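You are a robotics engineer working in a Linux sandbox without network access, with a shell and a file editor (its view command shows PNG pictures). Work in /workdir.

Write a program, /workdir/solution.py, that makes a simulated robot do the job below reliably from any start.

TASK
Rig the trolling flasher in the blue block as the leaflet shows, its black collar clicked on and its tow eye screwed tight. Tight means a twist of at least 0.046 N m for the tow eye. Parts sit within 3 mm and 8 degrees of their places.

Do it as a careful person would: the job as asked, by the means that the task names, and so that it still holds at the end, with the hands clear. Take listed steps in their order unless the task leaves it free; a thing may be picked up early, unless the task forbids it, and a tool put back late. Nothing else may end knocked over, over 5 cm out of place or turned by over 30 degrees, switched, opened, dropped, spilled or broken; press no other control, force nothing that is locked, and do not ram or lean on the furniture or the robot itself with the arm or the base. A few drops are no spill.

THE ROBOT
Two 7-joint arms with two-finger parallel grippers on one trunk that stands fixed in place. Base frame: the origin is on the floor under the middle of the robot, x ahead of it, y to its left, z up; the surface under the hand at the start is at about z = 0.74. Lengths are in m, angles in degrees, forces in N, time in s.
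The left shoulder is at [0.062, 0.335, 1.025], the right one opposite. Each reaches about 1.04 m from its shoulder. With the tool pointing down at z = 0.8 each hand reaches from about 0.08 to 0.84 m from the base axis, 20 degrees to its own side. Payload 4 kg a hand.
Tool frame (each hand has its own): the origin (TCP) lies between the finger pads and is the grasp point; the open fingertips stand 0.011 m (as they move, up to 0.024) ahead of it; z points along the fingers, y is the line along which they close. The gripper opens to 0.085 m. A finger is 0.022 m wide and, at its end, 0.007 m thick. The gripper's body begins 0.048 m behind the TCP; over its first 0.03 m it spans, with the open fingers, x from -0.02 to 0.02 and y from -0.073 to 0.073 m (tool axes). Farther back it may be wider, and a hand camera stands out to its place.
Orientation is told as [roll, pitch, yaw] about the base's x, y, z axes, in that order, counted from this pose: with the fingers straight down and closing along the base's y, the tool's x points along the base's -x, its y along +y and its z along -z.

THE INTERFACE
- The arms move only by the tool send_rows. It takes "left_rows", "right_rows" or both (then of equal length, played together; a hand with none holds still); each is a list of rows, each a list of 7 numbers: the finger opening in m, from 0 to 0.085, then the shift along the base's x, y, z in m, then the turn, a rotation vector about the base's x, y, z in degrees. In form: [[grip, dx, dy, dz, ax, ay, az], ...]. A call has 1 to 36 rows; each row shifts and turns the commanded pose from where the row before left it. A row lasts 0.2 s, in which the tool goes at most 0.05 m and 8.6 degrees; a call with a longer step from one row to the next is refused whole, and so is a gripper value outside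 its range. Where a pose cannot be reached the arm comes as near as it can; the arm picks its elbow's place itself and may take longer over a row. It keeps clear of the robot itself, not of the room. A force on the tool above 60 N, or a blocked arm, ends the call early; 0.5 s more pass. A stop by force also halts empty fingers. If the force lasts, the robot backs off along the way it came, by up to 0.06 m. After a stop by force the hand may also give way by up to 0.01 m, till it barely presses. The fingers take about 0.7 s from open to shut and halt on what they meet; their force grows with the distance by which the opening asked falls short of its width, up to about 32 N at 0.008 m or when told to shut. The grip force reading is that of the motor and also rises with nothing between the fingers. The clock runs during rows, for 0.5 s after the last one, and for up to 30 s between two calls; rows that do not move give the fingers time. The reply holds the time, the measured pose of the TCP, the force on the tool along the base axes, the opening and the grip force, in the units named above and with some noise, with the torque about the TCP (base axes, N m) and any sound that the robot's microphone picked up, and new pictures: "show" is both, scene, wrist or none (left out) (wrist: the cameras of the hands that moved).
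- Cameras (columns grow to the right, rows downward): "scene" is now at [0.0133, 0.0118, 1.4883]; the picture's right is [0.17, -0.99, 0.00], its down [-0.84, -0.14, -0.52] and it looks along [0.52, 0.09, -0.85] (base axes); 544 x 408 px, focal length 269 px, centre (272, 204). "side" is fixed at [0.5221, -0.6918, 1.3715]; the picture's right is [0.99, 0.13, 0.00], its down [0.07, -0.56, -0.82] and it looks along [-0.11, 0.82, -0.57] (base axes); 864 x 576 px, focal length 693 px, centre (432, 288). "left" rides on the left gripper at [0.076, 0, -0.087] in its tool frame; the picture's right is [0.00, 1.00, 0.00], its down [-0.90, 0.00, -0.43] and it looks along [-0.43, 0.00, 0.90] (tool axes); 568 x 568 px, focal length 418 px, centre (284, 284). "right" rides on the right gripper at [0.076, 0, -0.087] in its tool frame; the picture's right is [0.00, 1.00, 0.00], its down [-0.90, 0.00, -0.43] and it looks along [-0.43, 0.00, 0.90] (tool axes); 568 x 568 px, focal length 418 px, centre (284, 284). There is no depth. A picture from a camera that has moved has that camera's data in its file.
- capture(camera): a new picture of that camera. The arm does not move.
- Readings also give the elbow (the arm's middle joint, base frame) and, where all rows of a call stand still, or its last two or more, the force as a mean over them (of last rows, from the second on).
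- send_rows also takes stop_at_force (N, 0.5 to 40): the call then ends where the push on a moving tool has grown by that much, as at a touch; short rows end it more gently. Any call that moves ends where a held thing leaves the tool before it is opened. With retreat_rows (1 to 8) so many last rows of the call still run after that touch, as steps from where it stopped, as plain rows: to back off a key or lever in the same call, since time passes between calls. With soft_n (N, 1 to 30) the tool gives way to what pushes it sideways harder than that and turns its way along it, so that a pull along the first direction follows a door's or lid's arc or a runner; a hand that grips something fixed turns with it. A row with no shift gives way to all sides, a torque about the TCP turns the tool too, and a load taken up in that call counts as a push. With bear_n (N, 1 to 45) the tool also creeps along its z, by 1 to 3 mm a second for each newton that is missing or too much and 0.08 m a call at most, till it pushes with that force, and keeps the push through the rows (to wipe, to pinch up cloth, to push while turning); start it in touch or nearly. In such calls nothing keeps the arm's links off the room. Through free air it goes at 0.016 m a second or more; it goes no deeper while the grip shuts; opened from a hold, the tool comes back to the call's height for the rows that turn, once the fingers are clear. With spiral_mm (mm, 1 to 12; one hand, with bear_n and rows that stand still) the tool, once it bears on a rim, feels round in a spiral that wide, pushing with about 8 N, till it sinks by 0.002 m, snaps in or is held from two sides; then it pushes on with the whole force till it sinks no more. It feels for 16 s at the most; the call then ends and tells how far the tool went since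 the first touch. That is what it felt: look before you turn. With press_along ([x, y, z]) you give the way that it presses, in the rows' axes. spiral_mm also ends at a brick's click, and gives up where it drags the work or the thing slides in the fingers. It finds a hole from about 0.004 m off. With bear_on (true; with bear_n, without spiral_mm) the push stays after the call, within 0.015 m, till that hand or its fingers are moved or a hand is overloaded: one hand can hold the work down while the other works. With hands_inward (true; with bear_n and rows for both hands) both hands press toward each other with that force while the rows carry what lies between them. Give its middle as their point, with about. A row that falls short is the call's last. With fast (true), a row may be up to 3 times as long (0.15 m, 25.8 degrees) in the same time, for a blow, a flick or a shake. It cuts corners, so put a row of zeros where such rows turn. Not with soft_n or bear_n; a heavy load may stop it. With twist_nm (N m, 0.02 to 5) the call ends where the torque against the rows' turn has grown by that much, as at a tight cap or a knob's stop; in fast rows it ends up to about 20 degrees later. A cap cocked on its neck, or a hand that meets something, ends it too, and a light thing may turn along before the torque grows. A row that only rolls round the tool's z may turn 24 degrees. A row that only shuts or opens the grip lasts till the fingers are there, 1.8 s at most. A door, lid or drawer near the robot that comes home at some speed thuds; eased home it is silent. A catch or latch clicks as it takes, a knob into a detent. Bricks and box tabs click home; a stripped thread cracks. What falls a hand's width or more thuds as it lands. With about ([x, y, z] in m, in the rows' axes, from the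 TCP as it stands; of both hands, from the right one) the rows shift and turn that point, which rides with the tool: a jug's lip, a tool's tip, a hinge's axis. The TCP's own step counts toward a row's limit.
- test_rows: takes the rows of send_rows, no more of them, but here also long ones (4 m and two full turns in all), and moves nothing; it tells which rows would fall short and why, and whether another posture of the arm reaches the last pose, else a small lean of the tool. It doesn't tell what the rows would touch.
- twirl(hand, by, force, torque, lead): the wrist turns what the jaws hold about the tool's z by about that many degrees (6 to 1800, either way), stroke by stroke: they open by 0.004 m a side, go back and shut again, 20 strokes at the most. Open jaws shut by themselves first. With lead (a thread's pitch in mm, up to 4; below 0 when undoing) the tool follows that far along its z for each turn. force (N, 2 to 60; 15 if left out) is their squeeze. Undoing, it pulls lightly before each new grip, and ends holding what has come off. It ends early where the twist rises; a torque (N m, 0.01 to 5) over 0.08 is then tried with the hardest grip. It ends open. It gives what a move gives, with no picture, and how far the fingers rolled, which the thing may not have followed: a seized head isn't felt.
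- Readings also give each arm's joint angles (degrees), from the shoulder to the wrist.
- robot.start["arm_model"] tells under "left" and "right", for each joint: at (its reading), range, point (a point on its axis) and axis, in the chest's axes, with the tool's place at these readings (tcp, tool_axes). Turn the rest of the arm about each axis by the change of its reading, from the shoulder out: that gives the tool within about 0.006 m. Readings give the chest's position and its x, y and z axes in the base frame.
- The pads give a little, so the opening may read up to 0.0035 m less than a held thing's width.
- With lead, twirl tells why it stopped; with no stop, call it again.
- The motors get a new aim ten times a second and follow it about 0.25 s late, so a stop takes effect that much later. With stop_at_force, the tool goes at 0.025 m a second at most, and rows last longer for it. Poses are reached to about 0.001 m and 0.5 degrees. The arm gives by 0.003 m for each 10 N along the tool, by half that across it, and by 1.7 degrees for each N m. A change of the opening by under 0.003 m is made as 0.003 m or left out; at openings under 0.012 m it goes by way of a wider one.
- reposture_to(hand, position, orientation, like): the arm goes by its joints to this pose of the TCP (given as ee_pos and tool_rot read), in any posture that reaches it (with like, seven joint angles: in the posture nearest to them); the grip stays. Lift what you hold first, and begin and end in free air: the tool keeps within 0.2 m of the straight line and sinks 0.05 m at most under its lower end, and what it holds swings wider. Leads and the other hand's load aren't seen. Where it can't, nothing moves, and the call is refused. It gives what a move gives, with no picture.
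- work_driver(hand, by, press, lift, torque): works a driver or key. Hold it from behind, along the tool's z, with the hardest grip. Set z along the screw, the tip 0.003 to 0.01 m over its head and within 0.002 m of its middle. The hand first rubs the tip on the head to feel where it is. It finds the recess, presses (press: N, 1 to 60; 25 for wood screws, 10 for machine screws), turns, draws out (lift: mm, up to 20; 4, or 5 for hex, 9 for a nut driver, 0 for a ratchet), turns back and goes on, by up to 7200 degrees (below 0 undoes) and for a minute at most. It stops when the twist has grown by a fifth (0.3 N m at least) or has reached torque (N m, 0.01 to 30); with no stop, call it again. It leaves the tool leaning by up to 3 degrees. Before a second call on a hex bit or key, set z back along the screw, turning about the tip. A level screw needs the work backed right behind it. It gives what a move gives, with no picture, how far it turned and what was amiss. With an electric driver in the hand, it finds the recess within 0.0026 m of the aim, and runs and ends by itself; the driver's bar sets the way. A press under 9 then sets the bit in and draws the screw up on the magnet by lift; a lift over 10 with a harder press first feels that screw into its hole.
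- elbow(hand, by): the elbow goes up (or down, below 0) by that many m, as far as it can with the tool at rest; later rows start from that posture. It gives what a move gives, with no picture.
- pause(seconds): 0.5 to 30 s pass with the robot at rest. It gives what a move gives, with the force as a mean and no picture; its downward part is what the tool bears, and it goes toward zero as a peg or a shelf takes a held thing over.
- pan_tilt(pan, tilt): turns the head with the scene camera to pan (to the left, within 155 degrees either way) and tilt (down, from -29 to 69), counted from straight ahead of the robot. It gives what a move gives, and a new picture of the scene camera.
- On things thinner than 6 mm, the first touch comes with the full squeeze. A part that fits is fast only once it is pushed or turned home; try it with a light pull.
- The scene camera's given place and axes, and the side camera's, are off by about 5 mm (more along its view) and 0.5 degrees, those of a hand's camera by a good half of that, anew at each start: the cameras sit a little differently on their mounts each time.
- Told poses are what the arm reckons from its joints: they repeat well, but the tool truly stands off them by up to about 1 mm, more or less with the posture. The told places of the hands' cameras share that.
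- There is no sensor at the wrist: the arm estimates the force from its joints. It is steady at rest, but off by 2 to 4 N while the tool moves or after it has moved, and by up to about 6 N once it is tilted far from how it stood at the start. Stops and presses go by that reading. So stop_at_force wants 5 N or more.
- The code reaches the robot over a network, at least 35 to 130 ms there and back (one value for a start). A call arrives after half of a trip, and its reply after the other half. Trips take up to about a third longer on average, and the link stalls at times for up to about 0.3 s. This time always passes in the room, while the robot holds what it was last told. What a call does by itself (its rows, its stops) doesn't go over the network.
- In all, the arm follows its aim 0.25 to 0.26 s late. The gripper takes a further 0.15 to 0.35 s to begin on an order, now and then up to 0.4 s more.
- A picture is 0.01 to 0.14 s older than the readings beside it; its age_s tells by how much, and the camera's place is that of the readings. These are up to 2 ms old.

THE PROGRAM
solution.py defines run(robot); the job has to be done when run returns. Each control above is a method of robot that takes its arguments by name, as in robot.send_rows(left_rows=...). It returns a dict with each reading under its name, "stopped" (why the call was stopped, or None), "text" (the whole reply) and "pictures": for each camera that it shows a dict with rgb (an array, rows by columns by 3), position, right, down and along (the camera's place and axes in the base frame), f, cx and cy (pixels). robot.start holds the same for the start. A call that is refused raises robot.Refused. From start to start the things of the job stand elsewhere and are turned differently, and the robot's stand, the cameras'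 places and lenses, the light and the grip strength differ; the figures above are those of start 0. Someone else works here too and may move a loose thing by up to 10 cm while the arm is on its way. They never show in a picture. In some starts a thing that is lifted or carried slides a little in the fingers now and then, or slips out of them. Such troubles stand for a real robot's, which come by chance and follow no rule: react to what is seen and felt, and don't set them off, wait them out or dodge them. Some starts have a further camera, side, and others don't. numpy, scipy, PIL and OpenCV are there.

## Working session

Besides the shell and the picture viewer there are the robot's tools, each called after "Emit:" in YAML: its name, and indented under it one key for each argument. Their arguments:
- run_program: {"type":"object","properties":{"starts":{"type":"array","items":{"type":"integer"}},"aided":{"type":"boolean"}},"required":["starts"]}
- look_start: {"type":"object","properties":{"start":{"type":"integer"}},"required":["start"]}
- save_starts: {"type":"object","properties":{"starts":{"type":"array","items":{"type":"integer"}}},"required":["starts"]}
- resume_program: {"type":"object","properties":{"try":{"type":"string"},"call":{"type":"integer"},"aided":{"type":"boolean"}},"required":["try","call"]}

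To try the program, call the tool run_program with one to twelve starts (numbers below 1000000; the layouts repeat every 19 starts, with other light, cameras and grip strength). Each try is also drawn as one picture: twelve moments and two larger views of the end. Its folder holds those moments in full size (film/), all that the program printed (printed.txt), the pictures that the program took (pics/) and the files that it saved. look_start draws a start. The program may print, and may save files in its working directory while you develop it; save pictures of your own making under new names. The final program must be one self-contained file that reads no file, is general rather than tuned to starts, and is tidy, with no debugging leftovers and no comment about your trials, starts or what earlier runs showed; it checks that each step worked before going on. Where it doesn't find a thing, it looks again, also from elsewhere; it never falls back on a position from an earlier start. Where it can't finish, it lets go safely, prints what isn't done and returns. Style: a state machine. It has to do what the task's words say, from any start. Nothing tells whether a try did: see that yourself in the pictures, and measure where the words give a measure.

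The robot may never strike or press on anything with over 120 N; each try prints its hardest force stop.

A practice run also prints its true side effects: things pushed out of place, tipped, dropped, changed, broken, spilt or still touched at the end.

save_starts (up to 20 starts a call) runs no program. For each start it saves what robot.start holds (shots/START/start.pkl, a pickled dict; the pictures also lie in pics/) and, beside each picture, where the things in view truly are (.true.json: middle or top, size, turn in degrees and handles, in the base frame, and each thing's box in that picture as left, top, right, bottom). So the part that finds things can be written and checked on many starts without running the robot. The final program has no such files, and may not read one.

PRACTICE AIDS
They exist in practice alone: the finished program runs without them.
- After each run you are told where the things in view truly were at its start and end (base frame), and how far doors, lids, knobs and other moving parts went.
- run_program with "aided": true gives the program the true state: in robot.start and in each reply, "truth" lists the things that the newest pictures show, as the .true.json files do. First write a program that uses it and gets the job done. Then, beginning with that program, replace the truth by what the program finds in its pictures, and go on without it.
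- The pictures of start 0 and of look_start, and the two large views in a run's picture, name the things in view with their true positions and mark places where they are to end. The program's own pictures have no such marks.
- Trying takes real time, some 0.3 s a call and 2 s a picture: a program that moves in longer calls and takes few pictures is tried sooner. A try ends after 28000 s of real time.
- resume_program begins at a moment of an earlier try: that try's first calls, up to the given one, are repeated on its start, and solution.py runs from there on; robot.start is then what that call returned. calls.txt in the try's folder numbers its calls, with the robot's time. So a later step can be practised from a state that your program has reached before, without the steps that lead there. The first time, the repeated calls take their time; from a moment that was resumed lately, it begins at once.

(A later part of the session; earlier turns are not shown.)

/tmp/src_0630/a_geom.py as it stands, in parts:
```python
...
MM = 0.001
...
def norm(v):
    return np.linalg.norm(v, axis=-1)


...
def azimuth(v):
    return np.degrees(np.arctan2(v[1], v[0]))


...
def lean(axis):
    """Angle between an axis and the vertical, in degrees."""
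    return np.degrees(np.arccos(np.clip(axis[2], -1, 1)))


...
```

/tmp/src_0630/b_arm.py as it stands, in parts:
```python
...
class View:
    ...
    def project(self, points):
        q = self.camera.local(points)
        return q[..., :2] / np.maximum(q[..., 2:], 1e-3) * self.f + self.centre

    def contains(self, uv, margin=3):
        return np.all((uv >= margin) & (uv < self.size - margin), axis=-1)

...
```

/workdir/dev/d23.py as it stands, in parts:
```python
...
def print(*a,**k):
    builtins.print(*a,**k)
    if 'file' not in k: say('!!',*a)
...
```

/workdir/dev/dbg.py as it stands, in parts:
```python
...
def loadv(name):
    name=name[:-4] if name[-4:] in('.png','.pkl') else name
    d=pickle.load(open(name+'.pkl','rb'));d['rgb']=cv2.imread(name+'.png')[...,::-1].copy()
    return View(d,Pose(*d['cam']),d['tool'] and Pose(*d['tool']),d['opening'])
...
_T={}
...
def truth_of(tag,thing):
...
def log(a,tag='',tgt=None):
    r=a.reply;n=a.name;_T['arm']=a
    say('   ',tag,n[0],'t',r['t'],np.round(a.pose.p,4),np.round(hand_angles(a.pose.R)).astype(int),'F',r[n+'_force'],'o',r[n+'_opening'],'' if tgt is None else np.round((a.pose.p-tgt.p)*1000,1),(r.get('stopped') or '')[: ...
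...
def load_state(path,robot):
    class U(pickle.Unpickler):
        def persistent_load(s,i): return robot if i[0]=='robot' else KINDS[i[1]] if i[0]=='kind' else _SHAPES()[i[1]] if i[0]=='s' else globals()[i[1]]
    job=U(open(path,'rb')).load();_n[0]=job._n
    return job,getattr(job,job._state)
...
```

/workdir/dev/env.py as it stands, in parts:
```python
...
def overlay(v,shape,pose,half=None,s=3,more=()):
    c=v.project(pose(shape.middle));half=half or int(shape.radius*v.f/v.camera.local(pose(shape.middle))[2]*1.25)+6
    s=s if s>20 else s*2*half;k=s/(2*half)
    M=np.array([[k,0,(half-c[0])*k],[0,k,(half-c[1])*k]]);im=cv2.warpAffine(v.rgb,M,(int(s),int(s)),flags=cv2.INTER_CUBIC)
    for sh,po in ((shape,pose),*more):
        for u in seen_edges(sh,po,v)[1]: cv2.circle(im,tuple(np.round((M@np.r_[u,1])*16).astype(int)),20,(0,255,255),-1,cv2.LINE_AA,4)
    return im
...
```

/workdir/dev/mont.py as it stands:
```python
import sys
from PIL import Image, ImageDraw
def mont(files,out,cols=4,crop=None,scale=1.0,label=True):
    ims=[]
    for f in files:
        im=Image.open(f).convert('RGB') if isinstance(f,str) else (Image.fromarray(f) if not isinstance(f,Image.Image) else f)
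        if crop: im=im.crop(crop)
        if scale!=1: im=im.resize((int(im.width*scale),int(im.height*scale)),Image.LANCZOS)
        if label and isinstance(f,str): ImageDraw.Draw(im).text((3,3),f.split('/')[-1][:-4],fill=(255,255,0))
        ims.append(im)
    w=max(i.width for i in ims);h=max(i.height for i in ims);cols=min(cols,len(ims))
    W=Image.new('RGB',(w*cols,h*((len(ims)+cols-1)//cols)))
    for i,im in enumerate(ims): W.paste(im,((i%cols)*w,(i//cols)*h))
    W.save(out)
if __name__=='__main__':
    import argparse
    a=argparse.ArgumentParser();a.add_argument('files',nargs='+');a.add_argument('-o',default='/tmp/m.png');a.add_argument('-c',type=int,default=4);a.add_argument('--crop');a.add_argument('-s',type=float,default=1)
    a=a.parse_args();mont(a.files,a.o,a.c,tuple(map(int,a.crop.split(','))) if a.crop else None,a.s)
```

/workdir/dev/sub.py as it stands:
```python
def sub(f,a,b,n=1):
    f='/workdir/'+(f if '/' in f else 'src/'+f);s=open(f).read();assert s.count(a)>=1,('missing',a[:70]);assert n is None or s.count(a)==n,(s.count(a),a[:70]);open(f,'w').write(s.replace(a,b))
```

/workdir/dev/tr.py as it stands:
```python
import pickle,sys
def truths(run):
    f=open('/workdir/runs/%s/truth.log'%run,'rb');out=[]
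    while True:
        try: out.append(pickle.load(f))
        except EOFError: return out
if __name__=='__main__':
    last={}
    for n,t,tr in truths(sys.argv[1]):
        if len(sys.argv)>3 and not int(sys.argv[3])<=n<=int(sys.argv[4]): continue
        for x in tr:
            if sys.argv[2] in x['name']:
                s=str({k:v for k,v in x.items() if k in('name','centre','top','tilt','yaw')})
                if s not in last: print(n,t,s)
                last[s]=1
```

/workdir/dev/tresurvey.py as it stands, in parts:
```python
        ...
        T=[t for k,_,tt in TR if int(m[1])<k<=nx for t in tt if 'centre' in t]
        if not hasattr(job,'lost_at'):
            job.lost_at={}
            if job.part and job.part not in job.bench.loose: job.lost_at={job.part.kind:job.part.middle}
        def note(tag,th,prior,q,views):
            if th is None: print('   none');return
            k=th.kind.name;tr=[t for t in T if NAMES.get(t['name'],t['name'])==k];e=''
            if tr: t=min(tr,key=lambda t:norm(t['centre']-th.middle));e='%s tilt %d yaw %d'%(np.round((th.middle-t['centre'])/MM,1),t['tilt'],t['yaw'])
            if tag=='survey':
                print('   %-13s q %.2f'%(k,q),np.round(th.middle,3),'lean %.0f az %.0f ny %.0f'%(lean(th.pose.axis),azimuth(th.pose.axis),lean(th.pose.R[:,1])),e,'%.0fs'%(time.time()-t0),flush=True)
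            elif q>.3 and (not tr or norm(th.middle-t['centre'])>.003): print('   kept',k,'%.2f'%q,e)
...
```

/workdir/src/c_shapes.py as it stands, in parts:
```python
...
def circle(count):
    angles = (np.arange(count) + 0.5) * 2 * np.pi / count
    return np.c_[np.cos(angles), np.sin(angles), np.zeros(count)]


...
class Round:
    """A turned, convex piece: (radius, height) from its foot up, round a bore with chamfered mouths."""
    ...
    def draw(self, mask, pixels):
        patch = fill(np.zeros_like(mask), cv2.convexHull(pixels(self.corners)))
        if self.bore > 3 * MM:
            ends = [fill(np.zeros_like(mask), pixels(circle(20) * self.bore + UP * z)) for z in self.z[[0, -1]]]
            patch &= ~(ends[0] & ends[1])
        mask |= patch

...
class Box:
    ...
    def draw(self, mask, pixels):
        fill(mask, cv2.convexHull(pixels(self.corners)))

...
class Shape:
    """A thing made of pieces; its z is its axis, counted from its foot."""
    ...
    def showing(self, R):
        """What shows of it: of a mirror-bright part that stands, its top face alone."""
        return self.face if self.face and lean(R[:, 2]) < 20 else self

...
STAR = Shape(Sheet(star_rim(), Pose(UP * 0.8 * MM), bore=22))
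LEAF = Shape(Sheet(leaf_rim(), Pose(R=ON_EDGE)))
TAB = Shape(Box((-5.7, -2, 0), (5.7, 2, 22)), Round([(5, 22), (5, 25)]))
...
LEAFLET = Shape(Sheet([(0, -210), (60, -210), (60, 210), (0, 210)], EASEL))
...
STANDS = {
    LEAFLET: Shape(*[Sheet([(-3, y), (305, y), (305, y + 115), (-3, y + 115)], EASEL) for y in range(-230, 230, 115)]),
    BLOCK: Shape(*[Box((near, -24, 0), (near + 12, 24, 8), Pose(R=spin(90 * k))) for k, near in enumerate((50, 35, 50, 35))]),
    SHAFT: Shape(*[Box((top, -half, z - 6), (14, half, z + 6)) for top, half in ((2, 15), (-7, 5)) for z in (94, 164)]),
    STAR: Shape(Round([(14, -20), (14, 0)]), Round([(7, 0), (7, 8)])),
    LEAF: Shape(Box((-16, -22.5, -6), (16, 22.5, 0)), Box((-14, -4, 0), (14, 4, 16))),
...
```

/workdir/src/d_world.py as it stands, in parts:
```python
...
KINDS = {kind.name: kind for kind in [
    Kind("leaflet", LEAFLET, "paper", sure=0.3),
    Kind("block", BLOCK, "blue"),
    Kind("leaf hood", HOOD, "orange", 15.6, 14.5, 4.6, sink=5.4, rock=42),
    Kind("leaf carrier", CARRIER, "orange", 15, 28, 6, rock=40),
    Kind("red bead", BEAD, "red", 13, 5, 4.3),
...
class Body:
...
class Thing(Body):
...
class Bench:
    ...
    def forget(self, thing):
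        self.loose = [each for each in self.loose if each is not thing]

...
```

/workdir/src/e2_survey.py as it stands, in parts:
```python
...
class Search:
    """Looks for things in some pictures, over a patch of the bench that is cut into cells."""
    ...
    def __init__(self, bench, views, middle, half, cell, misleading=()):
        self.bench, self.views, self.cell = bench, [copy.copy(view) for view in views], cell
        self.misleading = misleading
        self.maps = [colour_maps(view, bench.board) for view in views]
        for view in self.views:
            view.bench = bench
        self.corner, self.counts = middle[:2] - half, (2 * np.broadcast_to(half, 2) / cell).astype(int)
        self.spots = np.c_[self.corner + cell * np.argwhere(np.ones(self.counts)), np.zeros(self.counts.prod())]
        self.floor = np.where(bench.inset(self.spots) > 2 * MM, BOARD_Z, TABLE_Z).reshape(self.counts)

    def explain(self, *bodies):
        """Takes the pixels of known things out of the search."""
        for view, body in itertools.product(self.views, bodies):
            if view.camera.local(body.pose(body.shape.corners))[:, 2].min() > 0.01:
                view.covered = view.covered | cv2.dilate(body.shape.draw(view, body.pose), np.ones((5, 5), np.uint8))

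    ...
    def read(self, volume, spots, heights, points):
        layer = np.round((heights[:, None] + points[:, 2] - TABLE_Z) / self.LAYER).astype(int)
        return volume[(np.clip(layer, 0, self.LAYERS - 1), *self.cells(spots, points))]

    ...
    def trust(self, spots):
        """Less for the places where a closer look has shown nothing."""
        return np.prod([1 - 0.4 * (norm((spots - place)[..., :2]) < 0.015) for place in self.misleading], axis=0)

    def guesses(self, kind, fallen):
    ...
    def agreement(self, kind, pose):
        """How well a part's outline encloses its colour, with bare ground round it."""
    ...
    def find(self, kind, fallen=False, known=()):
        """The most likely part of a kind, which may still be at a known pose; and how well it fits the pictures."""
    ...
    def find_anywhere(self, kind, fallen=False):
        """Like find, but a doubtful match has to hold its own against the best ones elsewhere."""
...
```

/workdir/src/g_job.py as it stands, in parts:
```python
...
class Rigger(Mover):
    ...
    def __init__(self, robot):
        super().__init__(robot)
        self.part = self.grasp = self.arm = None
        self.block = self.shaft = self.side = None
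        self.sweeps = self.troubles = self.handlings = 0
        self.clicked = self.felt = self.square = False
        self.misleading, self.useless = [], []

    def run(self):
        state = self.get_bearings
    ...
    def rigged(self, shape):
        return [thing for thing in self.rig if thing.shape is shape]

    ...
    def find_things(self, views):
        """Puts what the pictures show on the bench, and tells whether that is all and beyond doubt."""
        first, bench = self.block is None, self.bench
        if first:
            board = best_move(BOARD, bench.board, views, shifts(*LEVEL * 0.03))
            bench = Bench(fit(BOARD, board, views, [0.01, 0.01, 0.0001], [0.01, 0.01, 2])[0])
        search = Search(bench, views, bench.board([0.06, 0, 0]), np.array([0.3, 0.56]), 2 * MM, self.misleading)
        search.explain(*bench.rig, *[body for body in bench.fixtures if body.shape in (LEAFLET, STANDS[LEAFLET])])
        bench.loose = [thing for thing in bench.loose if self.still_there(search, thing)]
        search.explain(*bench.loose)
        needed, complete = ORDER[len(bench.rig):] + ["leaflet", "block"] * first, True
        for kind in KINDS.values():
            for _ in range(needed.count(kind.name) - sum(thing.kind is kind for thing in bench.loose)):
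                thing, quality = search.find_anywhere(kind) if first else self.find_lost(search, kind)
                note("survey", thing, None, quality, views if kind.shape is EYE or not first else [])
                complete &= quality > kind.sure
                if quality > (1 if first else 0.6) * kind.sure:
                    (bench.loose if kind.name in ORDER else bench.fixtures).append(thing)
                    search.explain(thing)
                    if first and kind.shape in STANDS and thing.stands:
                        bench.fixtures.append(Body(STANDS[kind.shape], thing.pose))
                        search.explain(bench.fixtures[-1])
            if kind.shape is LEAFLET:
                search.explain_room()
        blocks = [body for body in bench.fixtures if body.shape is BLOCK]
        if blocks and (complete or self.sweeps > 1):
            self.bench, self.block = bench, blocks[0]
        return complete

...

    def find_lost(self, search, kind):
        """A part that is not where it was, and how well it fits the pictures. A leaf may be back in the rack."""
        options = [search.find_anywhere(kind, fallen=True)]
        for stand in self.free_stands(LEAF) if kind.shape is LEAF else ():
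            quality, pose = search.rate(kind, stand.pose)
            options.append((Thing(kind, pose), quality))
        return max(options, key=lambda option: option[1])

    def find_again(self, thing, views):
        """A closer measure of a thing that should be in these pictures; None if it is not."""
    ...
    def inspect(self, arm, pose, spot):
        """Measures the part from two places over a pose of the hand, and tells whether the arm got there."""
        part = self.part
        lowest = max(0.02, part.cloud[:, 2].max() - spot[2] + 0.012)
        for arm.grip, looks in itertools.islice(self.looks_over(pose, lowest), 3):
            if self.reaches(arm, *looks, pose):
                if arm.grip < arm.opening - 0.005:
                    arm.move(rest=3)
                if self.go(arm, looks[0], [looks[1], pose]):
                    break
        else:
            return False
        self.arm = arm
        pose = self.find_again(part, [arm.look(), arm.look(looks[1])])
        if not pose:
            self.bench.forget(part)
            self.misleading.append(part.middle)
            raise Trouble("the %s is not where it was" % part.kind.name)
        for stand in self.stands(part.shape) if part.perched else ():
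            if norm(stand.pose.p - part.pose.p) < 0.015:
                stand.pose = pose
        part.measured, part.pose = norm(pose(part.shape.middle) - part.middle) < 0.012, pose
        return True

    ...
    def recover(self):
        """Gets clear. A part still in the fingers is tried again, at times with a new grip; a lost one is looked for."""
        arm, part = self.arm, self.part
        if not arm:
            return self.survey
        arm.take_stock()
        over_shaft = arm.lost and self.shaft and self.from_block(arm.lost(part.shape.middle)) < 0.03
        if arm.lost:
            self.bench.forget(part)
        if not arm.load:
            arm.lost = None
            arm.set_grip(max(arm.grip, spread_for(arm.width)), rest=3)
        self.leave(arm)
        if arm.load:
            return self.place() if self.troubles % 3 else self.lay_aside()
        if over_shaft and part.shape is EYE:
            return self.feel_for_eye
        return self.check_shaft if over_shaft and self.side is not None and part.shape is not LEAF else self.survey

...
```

```bash
cd /workdir; python3 /tmp/k.py; cp /tmp/m.png /tmp/m1.png; python3 - <<'E'
exec(open('/workdir/dev/env.py').read())
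V=[loadv(f) for f in sorted(glob.glob('runs/023_start72/v125?_survey*.png'))]
ims=[]
for v in V:
    im=v.rgb.copy()
    for m,c in (([0.393,-0.429,0.771],(255,0,0)),([0.626,-0.203,0.773],(0,255,0))):
        u=v.project(np.array(m))
        if v.contains(u): cv2.circle(im,tuple(map(int,u)),40,c,1)
    ims.append(im)
mont(ims[5:],'/tmp/m.png',2)
E
```

```text
runs/023_start72/ck_0367.st survey ['leaf hood', 'red bead', 'green bead', 'leaf', 'tow eye', 'nose cone']
0 0.62 [ 0.6259 -0.2039  0.7744] 89.0 0.43
15 0.62 [ 0.6259 -0.2039  0.7744] 89.0 0.43
30 0.39 [ 0.6283 -0.2026  0.7709] 65.0 0.35
45 0.34 [ 0.6272 -0.2038  0.7668] 54.0 0.28
60 0.3 [ 0.6282 -0.2015  0.7662] 32.0 0.22
75 0.27 [ 0.6262 -0.2025  0.7627] 21.0 0.2
90 0.25 [ 0.6289 -0.2017  0.7577] 16.0 0.17
105 0.26 [ 0.6286 -0.2017  0.7646] 20.0 0.2
120 0.29 [ 0.6294 -0.2034  0.7659] 42.0 0.2
135 0.29 [ 0.6296 -0.2035  0.7663] 42.0 0.2
150 0.32 [ 0.6281 -0.2037  0.7678] 66.0 0.23
165 0.62 [ 0.6259 -0.2039  0.7743] 91.0 0.43
0 0.631 [ 0.3183 -0.1666  0.74  ] 90.0 0.0 1 0.43
1 0.629 [ 0.7983 -0.0548  0.74  ] 90.0 0.0 1 0.04
2 0.625 [ 0.8003 -0.0556  0.74  ] 90.0 0.0 1 0.03
3 0.676 [ 0.3283 -0.1473  0.7629] 55.0 35.0 0.9 0.42
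4 0.671 [ 0.7996 -0.0456  0.7629] 55.0 35.0 0.9 0.05
5 0.666 [ 0.3293 -0.1556  0.7629] 55.0 35.0 0.9 0.31
213 0.237 [ 0.6206 -0.2003  0.779 ] 90.0 0.0 0.9 0.22
217 0.21 [ 0.6203 -0.2016  0.779 ] 90.0 0.0 0.9 0.2
219 0.199 [ 0.6223 -0.2036  0.779 ] 90.0 0.0 0.9 0.19
228 0.17 [ 0.6183 -0.2016  0.779 ] 90.0 0.0 0.9 0.18
```

View /tmp/m.png

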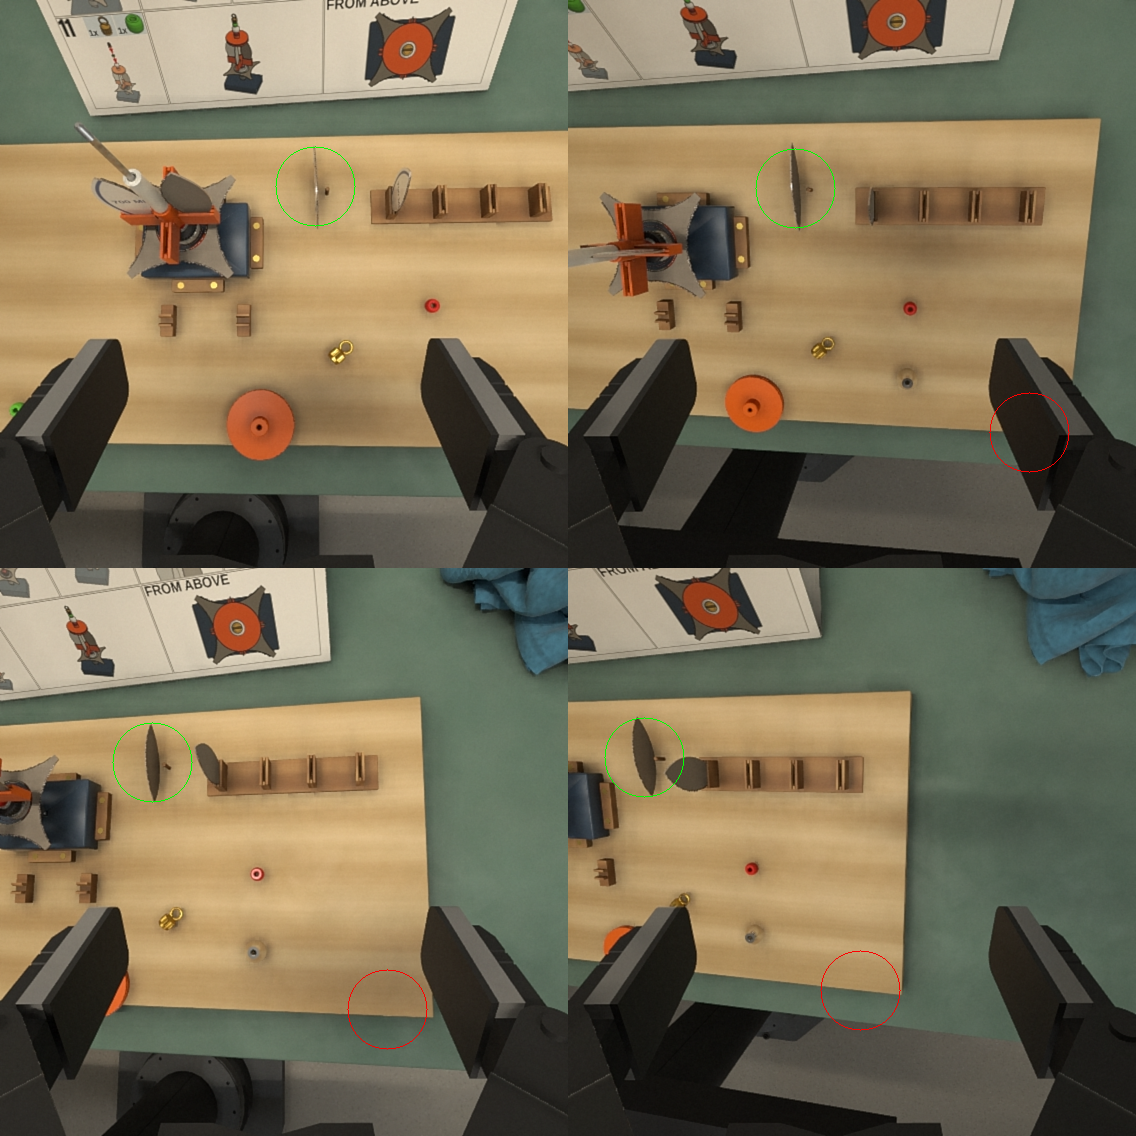

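```bash
cd /workdir; cat > /tmp/e.py <<'E'
import sys;sys.path.insert(0,'/workdir/dev')
from sub import sub
sub('e2_survey.py','''        self.misleading = misleading
        self.maps''','''        self.misleading, self.trail = misleading, None
        self.maps''')
sub('e2_survey.py','''        """Less for the places where a closer look has shown nothing."""
        return np.prod([1 - 0.4 * (norm((spots - place)[..., :2]) < 0.015) for place in self.misleading], axis=0)
''','''        """Less for the places where a closer look has shown nothing, and for those far from the trail of a lost part."""
        doubts = [norm((spots - place)[..., :2]) < 0.015 for place in self.misleading]
        if self.trail is not None:
            doubts.append(np.min([norm((spots - place)[..., :2]) for place in self.trail], axis=0) > 0.16)
        return 0.6 ** np.sum(doubts, axis=0)
''')
sub('g_job.py','''        self.misleading, self.useless = [], []

    def run''','''        self.misleading, self.useless, self.trails = [], [], {}

    def run''')
sub('g_job.py','''        options = [search.find_anywhere(kind, fallen=True)]
''','''        search.trail = self.trails.get(kind) if kind.perch else None
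        options = [search.find_anywhere(kind, fallen=True)]
''')
sub('g_job.py','''        search.explain(*bench.rig, *[body for body in bench.fixtures if body.shape in (LEAFLET, STANDS[LEAFLET])])
''','''        search.explain(*bench.rig, *[Body(STAR_ROUND, star.pose) for star in self.rigged(STAR)])
        search.explain(*[body for body in bench.fixtures if body.shape in (LEAFLET, STANDS[LEAFLET])])
''')
sub('c_shapes.py','''LEAF = Shape(''','''STAR_ROUND = Shape(Round([(60, 0), (60, 1.2)]))
LEAF = Shape(''')
sub('g_job.py','''            self.bench.forget(part)
            self.misleading.append(part.middle)
''','''            self.miss(part, part.pose)
            self.misleading.append(part.middle)
''')
sub('g_job.py','''        if arm.lost:
            self.bench.forget(part)
''','''        if arm.lost:
            self.miss(part, arm.lost)
''')
sub('g_job.py','''    def find_lost(self, search, kind):''','''    def miss(self, thing, last):
        """Takes a thing off the bench. One that does not roll will be near the way from there to where it was missed."""
        self.bench.forget(thing)
        self.trails[thing.kind] = np.r_[np.linspace(thing.middle, last(thing.shape.middle), 6), self.trails.get(thing.kind, np.zeros((0, 3)))]

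    def find_lost(self, search, kind):''')
E
python3 /tmp/e.py; python3 - <<'E'
import re
s=open('/workdir/dev/tresurvey.py').read()
s=s.replace("""        if not hasattr(job,'lost_at'):
            job.lost_at={}
            if job.part and job.part not in job.bench.loose: job.lost_at={job.part.kind:job.part.middle}
""","""        if not hasattr(job,'trails'):
            job.trails={}
            if job.part and job.part not in job.bench.loose and done==1: job.miss(job.part,job.arm.pose);TRL=job.trails
            elif done>1: job.trails=globals().get('TRL',{})
            if job.part and job.part not in job.bench.loose and not job.trails: job.miss(job.part,job.arm.pose)
""").replace("done=0\n","done=0;TRL={}\n")
open('/workdir/dev/tresurvey.py','w').write(s)
E
(python3 dev/tresurvey.py 023 71 72 > /tmp/o1 2>&1 &  python3 dev/tresurvey.py 023 76 77  > /tmp/o2 2>&1; wait); cat /tmp/o1 /tmp/o2 | grep -v kept
```

```text
== 71 ck 82 #049 8
   green bead    q 0.83 [0.378 0.072 0.764] lean 0 az 156 ny 90 [0.1 0.  1.4] tilt 0 yaw 78 3s
== 71 ck 139 #075 9
   star bush     q 0.86 [0.373 0.397 0.75 ] lean 122 az 67 ny 94 [-0.2 -0.8  0.2] tilt 122 yaw -93 5s
== 71 ck 460 #147 7
   leaf          q 0.68 [ 0.547 -0.226  0.756] lean 69 az -179 ny 21 [ 1.  -0.3  1.2] tilt 110 yaw -89 12s
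== 72 ck 56 #043 8
   keel weight   q 0.82 [0.426 0.127 0.767] lean 0 az 93 ny 90 [-0.7 -0.3  1.4] tilt 0 yaw -108 3s
== 72 ck 367 #125 9
   green bead    q 0.84 [0.416 0.08  0.764] lean 0 az -94 ny 90 [-0.9 -0.   0.6] tilt 0 yaw 122 3s
   leaf          q 0.72 [ 0.393 -0.429  0.771] lean 90 az 90 ny 60 [-217.9 -153.8  -33.3] tilt 1 yaw 0 13s
== 72 ck 431 #142 7
   leaf          q 0.48 [ 0.38  -0.09   0.742] lean 90 az 90 ny 71 [-183.5  -15.7 -141.8] tilt 2 yaw 136 10s
== 76 ck 216 #081 8
   leaf carrier  q 0.70 [0.512 0.154 0.778] lean 8 az 92 ny 98 [-0.8 -0.4 -1.6] tilt 8 yaw -79 8s
== 76 ck 278 #102 9
   core tube     q 0.80 [ 0.617 -0.09   0.764] lean 89 az 123 ny 96 [-0.9 -0.1  0.7] tilt 90 yaw 32 3s
== 76 ck 408 #129 7
   leaf          q 0.68 [ 0.578 -0.044  0.774] lean 84 az -0 ny 90 [-0.9 -0.5  1.1] tilt 84 yaw -1 9s
== 77 ck 272 #093 8
   leaf          q 0.86 [ 0.55  -0.242  0.762] lean 90 az 170 ny 0 [ 0.3 -1.  -1. ] tilt 89 yaw -100 12s
```

```bash
cd /workdir; python3 - <<'E'
s=open('/workdir/dev/tresurvey.py').read()
a=s.index("        if not hasattr(job,'trails')");b=s.index("        def note")
s=s[:a]+"""        if not hasattr(job,'trails'):
            job.trails=TRL
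            if job.part and job.part not in job.bench.loose and job.part.kind not in TRL: job.miss(job.part,job.arm.pose)
"""+s[b:]
open('/workdir/dev/tresurvey.py','w').write(s)
E
cat > /tmp/k2.py <<'E'
exec(open('/workdir/dev/env.py').read())
class R:
    Refused=Exception
d='runs/023_start72/'
V=[loadv(f) for f in sorted(glob.glob(d+'v125?_survey*.png'))]
job,st=load_state(d+'ck_0367.st',R());b=job.bench
se=Search(b,V,b.board([0.06,0,0]),np.array([.3,.56]),2*MM)
se.explain(*b.rig,*b.loose,*[x for x in b.fixtures if x.shape in (LEAFLET,STANDS[LEAFLET])])
k=KINDS['leaf'];th,q=se.find(k,True);print(q,th.middle,se.agreement(k,th.pose))
ims=[]
for v,mp in zip(se.views,se.maps):
    u=v.project(th.middle)
    if v.contains(u,-20):
        m=LEAF.draw(v,th.pose)
        for a in (v.rgb,np.dstack([(mp['silver']*255).astype(np.uint8),m*120,(v.covered>0).astype(np.uint8)*255])):
            ims.append(cv2.resize(cv2.getRectSubPix(a,(130,130),tuple(map(float,u))),(260,260),interpolation=cv2.INTER_NEAREST))
mont(ims,'/tmp/m.png',4)
E
python3 /tmp/k2.py & python3 dev/tresurvey.py 023 72 | grep -v kept; wait
```

```text
0.45857337845477925 [0.3346 0.3058 0.7475] 0.5407651380883333
== 72 ck 56 #043 8
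   keel weight   q 0.82 [0.426 0.127 0.767] lean 0 az 93 ny 90 [-0.7 -0.3  1.4] tilt 0 yaw -108 3s
== 72 ck 367 #125 9
   green bead    q 0.84 [0.416 0.08  0.764] lean 0 az -94 ny 90 [-0.9 -0.   0.6] tilt 0 yaw 122 3s
   leaf          q 0.56 [ 0.626 -0.204  0.774] lean 83 az 2 ny 89 [-0.1 -0.9  1.4] tilt 84 yaw 2 13s
== 72 ck 431 #142 7
   leaf          q 0.56 [ 0.626 -0.204  0.775] lean 84 az 2 ny 90 [-0.1 -1.1  2.1] tilt 84 yaw 2 10s
```

View /tmp/m.png

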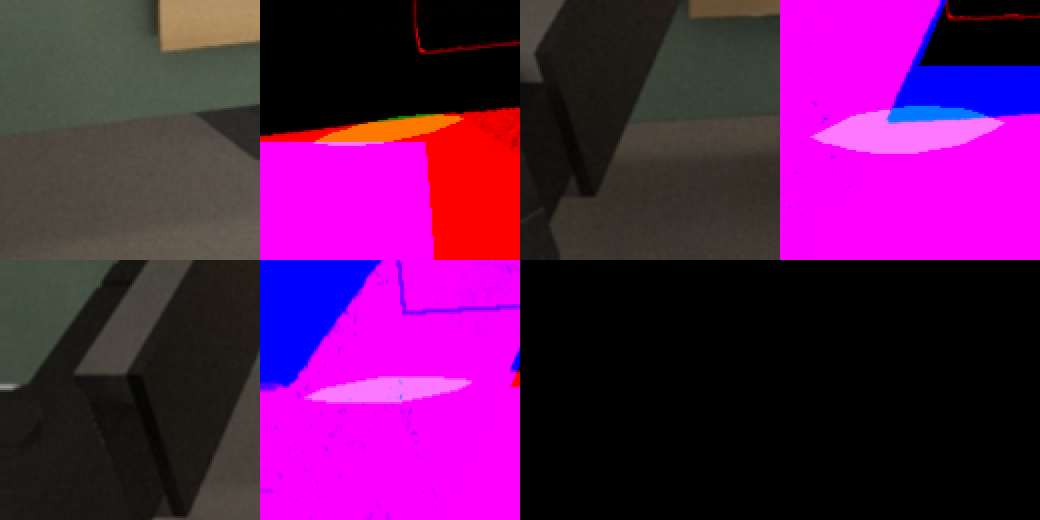

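```bash
cd /workdir; cat dev/tclose.py; python3 dev/tclose.py 023 69 nosecone 2>&1 | tail -20; grep -n "nose cone" runs/023_start69/log.txt | cut -c1-200 | tail -50
```

```text
"""replays the close looks of a run through find_again"""
exec(open('/workdir/dev/env.py').read())
import re,time
from tr import truths
class R: pass
run,starts,pat=sys.argv[1],sys.argv[2].split(','),sys.argv[3] if len(sys.argv)>3 else ''
say=lambda *a:None;keep=lambda *a:None
def note(tag,thing,prior,share,views): last[0]=share
last=[0];tot=bad=0;T0=time.time()
for s in starts:
    d='/workdir/runs/%s_start%s'%(run,s);ck=None;TR=truths(d.split('/')[-1]);L=open(d+'/log.txt').read().splitlines();memo={}
    for i,l in enumerate(L):
        if l.startswith('== ck'): ck=int(l.split()[2])
        m=re.match(r'#(\d+) located (.*?) (\[|NOTHING)',l)
        if not m or not re.search(pat,m[2]): continue
        fs=sorted(glob.glob(d+'/v%s?_located*.png'%m[1]))
        job,_=load_state(d+'/ck_%04d.st'%ck,R());part=job.part;views=[loadv(f) for f in fs]
        nxt=[int(x.split()[2]) for x in L[i:] if x.startswith('== ck')][0]
        _T['truth']=[t for n,_,t in TR if n<=nxt][-1]
        part.views=[]
        f=job.find_again(part,views);tot+=1
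        tt=truth_of('x',f) if f else 'NONE'
        mm=re.search(r'err \[(.*?)\] tilt (\d+)',tt);flag=f is None
        if mm:
            e=np.array(mm[1].split(),float);tl=float(mm[2]);le=lean(f.pose.axis)
            if f.kind.reversible: tl,le=min(tl,180-tl),min(le,180-le)
            flag=norm(e[:2])>2.5 or abs(e[2])>3 or abs(tl-le)>8
        if flag or pat: bad+=flag;print(s,m[1],m[2],f and 'lean %.0f yaw %.0f'%(lean(f.pose.axis),f.pose.yaw),'q %.2f'%last[0],tt,'| was',re.search(r'lean \S+ yaw \S+',l)[0] if 'lean' in l else '')
print(tot,bad,'%.1f s each'%((time.time()-T0)/tot))
Traceback (most recent call last):
  File "/workdir/dev/tclose.py", line 29, in <module>
    print(tot,bad,'%.1f s each'%((time.time()-T0)/tot))
                                 ~~~~~~~~~~~~~~~~^~~~
ZeroDivisionError: float division by zero
390:== ck 605 approach 15 nose cone t 1494.3
391:#161 located nose cone [ 0.3149 -0.142   0.7684] lean 121.4 yaw 89.3 d [0.1 1.9 0.9] rot [  10.1   33.7 -116.8] share 0.484 TRUE err [-2.6 -3.2 -1.6] tilt 90 yaw 121.0
392:== ck 608 approach 15 nose cone t 1504.0
393:#162 located nose cone [ 0.3118 -0.1394  0.7621] lean 0.0 yaw -0.1 d [-3.   2.5 -6.3] rot [-96.7 -89.9  57.3] share 0.523 TRUE err [-5.2  2.6 -2. ] tilt 90 yaw 121.0
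394:== ck 611 approach 15 nose cone t 1511.3
395:#163 located nose cone [ 0.3133 -0.1452  0.7661] lean 101.4 yaw -130.5 d [ 1.5 -5.8  4. ] rot [-32.3  97.1  22.1] share 0.548 TRUE err [-0.5 -1.  -2.7] tilt 90 yaw 121.0
396:== ck 615 approach 15 nose cone t 1524.8
397:#164 located nose cone [ 0.3176 -0.1418  0.7609] lean 0.0 yaw -0.1 d [ 4.2  3.4 -5.2] rot [ 32.3 -97.1 -22.1] share 0.529 TRUE err [ 0.6  0.2 -3.2] tilt 90 yaw 121.0
398:== ck 619 approach 15 nose cone t 1539.8
399:#165 located nose cone [ 0.3134 -0.1451  0.7665] lean 103.6 yaw -141.1 d [-4.1 -3.3  5.6] rot [-31.3  99.8  23.1] share 0.555 TRUE err [-0.4 -1.  -2.4] tilt 90 yaw 121.0
400:== ck 623 approach 15 nose cone t 1554.7
401:#166 located nose cone [ 0.3131 -0.1437  0.7669] lean 111.5 yaw 34.3 d [-0.4  1.4  0.4] rot [ -7.1 -11.9 163.6] share 0.514 TRUE err [-7.4 -2.7 -2.6] tilt 90 yaw 121.0
402:== ck 626 approach 15 nose cone t 1569.0
403:#167 located nose cone [ 0.3185 -0.14    0.7615] lean 0.0 yaw -0.1 d [ 5.4  3.6 -5.3] rot [-141.7  -28.7   98.1] share 0.619 TRUE err [ 1.5  2.  -2.6] tilt 90 yaw 121.0
404:== ck 632 approach 15 nose cone t 1583.7
405:!! Step 16: the nose cone does not come to lie as it should.
406:== ck 632 recover 15 nose cone t 1583.7
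407:== ck 634 survey 15 nose cone t 1586.3
410:#170 kept nose cone [ 0.3185 -0.14    0.7615] lean 0.0 yaw -0.1  share 0.622 TRUE err [ 1.5  2.  -2.6] tilt 90 yaw 121.0
411:== ck 655 next_part 15 nose cone t 1626.8
412:== ck 655 approach 15 nose cone t 1626.8
413:#171 located nose cone [ 0.3121 -0.1422  0.7666] lean 113.5 yaw -156.0 d [-6.4 -2.1  5. ] rot [-23.1 111.6  14.9] share 0.568 TRUE err [-1.6  1.2 -3. ] tilt 90 yaw 121.0
414:== ck 660 approach 15 nose cone t 1645.1
415:#172 located nose cone [ 0.3114 -0.1421  0.7665] lean 116.9 yaw -156.0 d [-0.7  0.  -0.1] rot [-1.5  3.1 -0.2] share 0.582 TRUE err [-2.4  1.2 -3.3] tilt 90 yaw 121.0
416:== ck 666 approach 15 nose cone t 1659.9
417:== ck 666 take 15 nose cone t 1659.9
419:#173 slid nose cone [-0.0039  0.0003  0.0193] lean 100.5 yaw -177.1 d [-0.8  0.3 -2.1] rot [ 0.1 20.7 -0.4] share 0.570 TRUE err [-0.7 -0.7 -4.1] tilt 91 yaw 118.0
420:#174 held nose cone [-0.0039  0.0003  0.0193] lean 100.5 yaw -177.1 d [-0.8  0.3 -2.1] rot [ 0.1 20.7 -0.4] share 0.570 TRUE err [-0.7 -0.7 -4.1] tilt 91 yaw 118.0
421:== ck 674 set_down 15 nose cone t 1675.8
423:== ck 682 approach 15 nose cone t 1700.9
424:#175 located nose cone [0.517  0.1999 0.7662] lean 126.5 yaw -79.4 d [-0.   5.5 -1.9] rot [-11.5   3.4  -2.8] share 0.577 TRUE err [ 1.7 -2.3 -2.1] tilt 121 yaw -135.0
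425:== ck 686 approach 15 nose cone t 1722.8
426:== ck 686 take 15 nose cone t 1722.8
428:#176 slid nose cone [ 0.0033 -0.0001  0.0199] lean 96.8 yaw -54.4 d [-0.6 -0.1 -1.3] rot [-0.   5.4 -0.3] share 0.814 TRUE err [ 1.4 -2.1 -0.4] tilt 122 yaw -134.0
429:#177 held nose cone [ 0.0033 -0.0001  0.0199] lean 96.8 yaw -54.4 d [-0.6 -0.1 -1.3] rot [-0.   5.4 -0.3] share 0.814 TRUE err [ 1.4 -2.1 -0.4] tilt 122 yaw -134.0
430:== ck 694 set_down 15 nose cone t 1742.2
432:== ck 703 approach 15 nose cone t 1761.3
433:#178 located nose cone [0.5195 0.2408 0.7605] lean 0.0 yaw -0.1 d [-7.1 -7.2 -1.1] rot [  0.   -0.  -48.9] share 0.821 TRUE err [-0.5 -0.2 -1.6] tilt 0 yaw 109.0
434:== ck 708 approach 15 nose cone t 1772.5
435:== ck 708 take 15 nose cone t 1772.5
437:#179 slid nose cone [-0.0081  0.      0.023 ] lean 131.8 yaw 56.6 d [1.3 0.  0.8] rot [0.1 3.7 0.1] share 0.736 TRUE err [ 0.7  0.5 -1.3] tilt 1 yaw 112.0
438:#180 held nose cone [-0.0083  0.0001  0.0223] lean 128.9 yaw 58.1 d [1.1 0.1 0.1] rot [-0.1  0.8 -0.1] share 0.710 TRUE err [ 0.4  0.2 -1.1] tilt 1 yaw 112.0
439:== ck 715 thread 15 nose cone t 1787.8
441:#182 slid nose cone [-0.0084  0.      0.0221] lean 128.0 yaw 58.4 d [-0.1 -0.1 -0.1] rot [-0.2 -0.9 -0.3] share 0.827 TRUE err [-0.3  0.6 -0.8] tilt 2 yaw 72.0
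442:#183 held nose cone [-0.0083  0.      0.0221] lean 128.1 yaw 58.3 d [-0.1 -0.1 -0.1] rot [-0.2 -0.7 -0.3] share 0.828 TRUE err [-0.3  0.6 -0.8] tilt 2 yaw 72.0
445:#184 entered nose cone [0.4804 0.0601 0.975 ] lean 1.1 yaw -40.0  share 0.000 TRUE err [-0.5  0.1 -1.1] tilt 1 yaw 72.0
446:== ck 724 seat 15 nose cone t 1804.0
449:== ck 728 draw_back 15 nose cone t 1812.1
450:#185 rigged nose cone [0.4793 0.0604 0.9538] lean 0.8 yaw -40.1  share 0.582 TRUE err [-0.6  1.4  1.7] tilt 1 yaw 72.0
451:== ck 730 next_part 16 nose cone t 1814.8
```

```bash
cd /workdir; cat > dev/tclose.py <<'E'
"""replays the close looks of a run through find_again"""
exec(open('/workdir/dev/env.py').read())
import re,time
from tr import truths
class R: pass
run,starts,pat=sys.argv[1],sys.argv[2].split(','),sys.argv[3] if len(sys.argv)>3 else ''
say=lambda *a:None;keep=lambda *a:None
def note(tag,thing,prior,share,views): last[0]=share
last=[0];tot=bad=0;T0=time.time();ims=[]
for s in starts:
    d='/workdir/runs/%s_start%s'%(run,s);ck=None;TR=truths(d.split('/')[-1]);L=open(d+'/log.txt').read().splitlines();memo={}
    for i,l in enumerate(L):
        if l.startswith('== ck'): ck=int(l.split()[2])
        m=re.match(r'#(\d+) located (.*?) (\[|NOTHING)',l)
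        if not m or not re.search(pat,m[2]): continue
        fs=sorted(glob.glob(d+'/v%s?_located*.png'%m[1]))
        job,_=load_state(d+'/ck_%04d.st'%ck,R());part=job.part;views=[loadv(f) for f in fs]
        nxt=([int(x.split()[2]) for x in L[i:] if x.startswith('== ck')]+[9999])[0]
        _T['truth']=[t for n,_,t in TR if n<=nxt][-1]
        f=job.find_again(part,views);tot+=1;f=f and Thing(part.kind,f)
        tt=truth_of('x',f) if f else 'NONE'
        mm=re.search(r'err \[(.*?)\] tilt (\d+)',tt);flag=f is None
        if mm:
            e=np.array(mm[1].split(),float);tl=float(mm[2]);le=lean(f.pose.axis)
            if f.kind.reversible or f.shape is LEAF: tl,le=min(tl,180-tl),min(le,180-le)
            flag=norm(e[:2])>2.5 or abs(e[2])>3 or abs(tl-le)>8
        if flag or pat:
            bad+=flag;print(s,m[1],m[2],f and 'lean %.0f az %.0f yaw %.0f'%(lean(f.pose.axis),azimuth(f.pose.axis),f.pose.yaw),'q %.2f'%last[0],tt,'| was',re.search(r'lean \S+ yaw \S+',l)[0] if 'lean' in l else '','BAD'*int(flag),flush=True)
            if f: ims+=[overlay(v,f.shape.showing(f.pose.R),f.pose,s=140) for v in views]
print(tot,bad,'%.1f s each'%((time.time()-T0)/tot))
if ims: mont(ims[:64],'/tmp/m.png',8)
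E
python3 dev/tclose.py 023 69 "nose cone" 2>&1 | tail -30
```

```text
69 141 nose cone lean 0 az -62 yaw 0 q 0.68 TRUE err [ 0.1  0.5 -0.8] tilt 0 yaw -90.0 | was lean 0.0 yaw 0.1 
69 147 nose cone lean 0 az -3 yaw -0 q 0.48 TRUE err [-2.3  1.8 -0.9] tilt 121 yaw 100.0 | was lean 0.0 yaw -0.1 BAD
69 151 nose cone lean 92 az -2 yaw 178 q 0.56 TRUE err [-0.3  2.1 -0.5] tilt 90 yaw 91.0 | was lean 105.6 yaw -43.9 
69 152 nose cone lean 88 az 0 yaw 56 q 0.52 TRUE err [ 0.3 -0.8 -0.3] tilt 90 yaw 91.0 | was lean 0.0 yaw -0.1 
69 153 nose cone lean 0 az -145 yaw -0 q 0.56 TRUE err [ 2.3 -1.2 -3. ] tilt 90 yaw 91.0 | was lean 0.0 yaw -0.1 BAD
69 157 nose cone lean 91 az 31 yaw 129 q 0.59 TRUE err [ 0.4  0.2 -1.5] tilt 90 yaw 121.0 | was lean 113.6 yaw -144.4 
69 158 nose cone lean 118 az 169 yaw -15 q 0.51 TRUE err [-4.1  1.   0.2] tilt 90 yaw 121.0 | was lean 0.0 yaw -0.1 BAD
69 159 nose cone lean 91 az 30 yaw 136 q 0.58 TRUE err [ 0.2 -0.1 -1.5] tilt 90 yaw 121.0 | was lean 98.6 yaw -40.1 
69 160 nose cone lean 90 az 31 yaw -152 q 0.60 TRUE err [ 0.4 -0.  -0.3] tilt 90 yaw 121.0 | was lean 93.8 yaw 145.6 
69 161 nose cone lean 88 az 31 yaw 35 q 0.57 TRUE err [-0.4  0.5  0.1] tilt 90 yaw 121.0 | was lean 121.4 yaw 89.3 
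69 162 nose cone lean 93 az 26 yaw 146 q 0.60 TRUE err [-0.5  0.2 -0. ] tilt 90 yaw 121.0 | was lean 0.0 yaw -0.1 
69 163 nose cone lean 91 az 32 yaw 135 q 0.59 TRUE err [ 0.3 -0.1 -1.4] tilt 90 yaw 121.0 | was lean 101.4 yaw -130.5 
69 164 nose cone lean 88 az 31 yaw 7 q 0.59 TRUE err [-1.   0.  -0.6] tilt 90 yaw 121.0 | was lean 0.0 yaw -0.1 
69 165 nose cone lean 91 az 32 yaw 128 q 0.59 TRUE err [-0.1  0.1 -2. ] tilt 90 yaw 121.0 | was lean 103.6 yaw -141.1 
69 166 nose cone lean 89 az 29 yaw 104 q 0.57 TRUE err [-0.9  0.1 -0.4] tilt 90 yaw 121.0 | was lean 111.5 yaw 34.3 
69 167 nose cone lean 0 az 20 yaw -0 q 0.62 TRUE err [ 1.5  2.  -2.6] tilt 90 yaw 121.0 | was lean 0.0 yaw -0.1 BAD
69 171 nose cone lean 93 az 31 yaw -141 q 0.60 TRUE err [-0.4  0.9 -1.5] tilt 90 yaw 121.0 | was lean 113.5 yaw -156.0 
69 172 nose cone lean 85 az 146 yaw 146 q 0.59 TRUE err [-2.2  0.9 -0.7] tilt 90 yaw 121.0 | was lean 116.9 yaw -156.0 
69 175 nose cone lean 133 az 114 yaw -77 q 0.57 TRUE err [ 1.4 -1.   0.2] tilt 121 yaw -135.0 | was lean 126.5 yaw -79.4 BAD
69 178 nose cone lean 0 az 173 yaw -0 q 0.82 TRUE err [-0.5 -0.2 -1.6] tilt 0 yaw 109.0 | was lean 0.0 yaw -0.1 
20 5 1.2 s each
```

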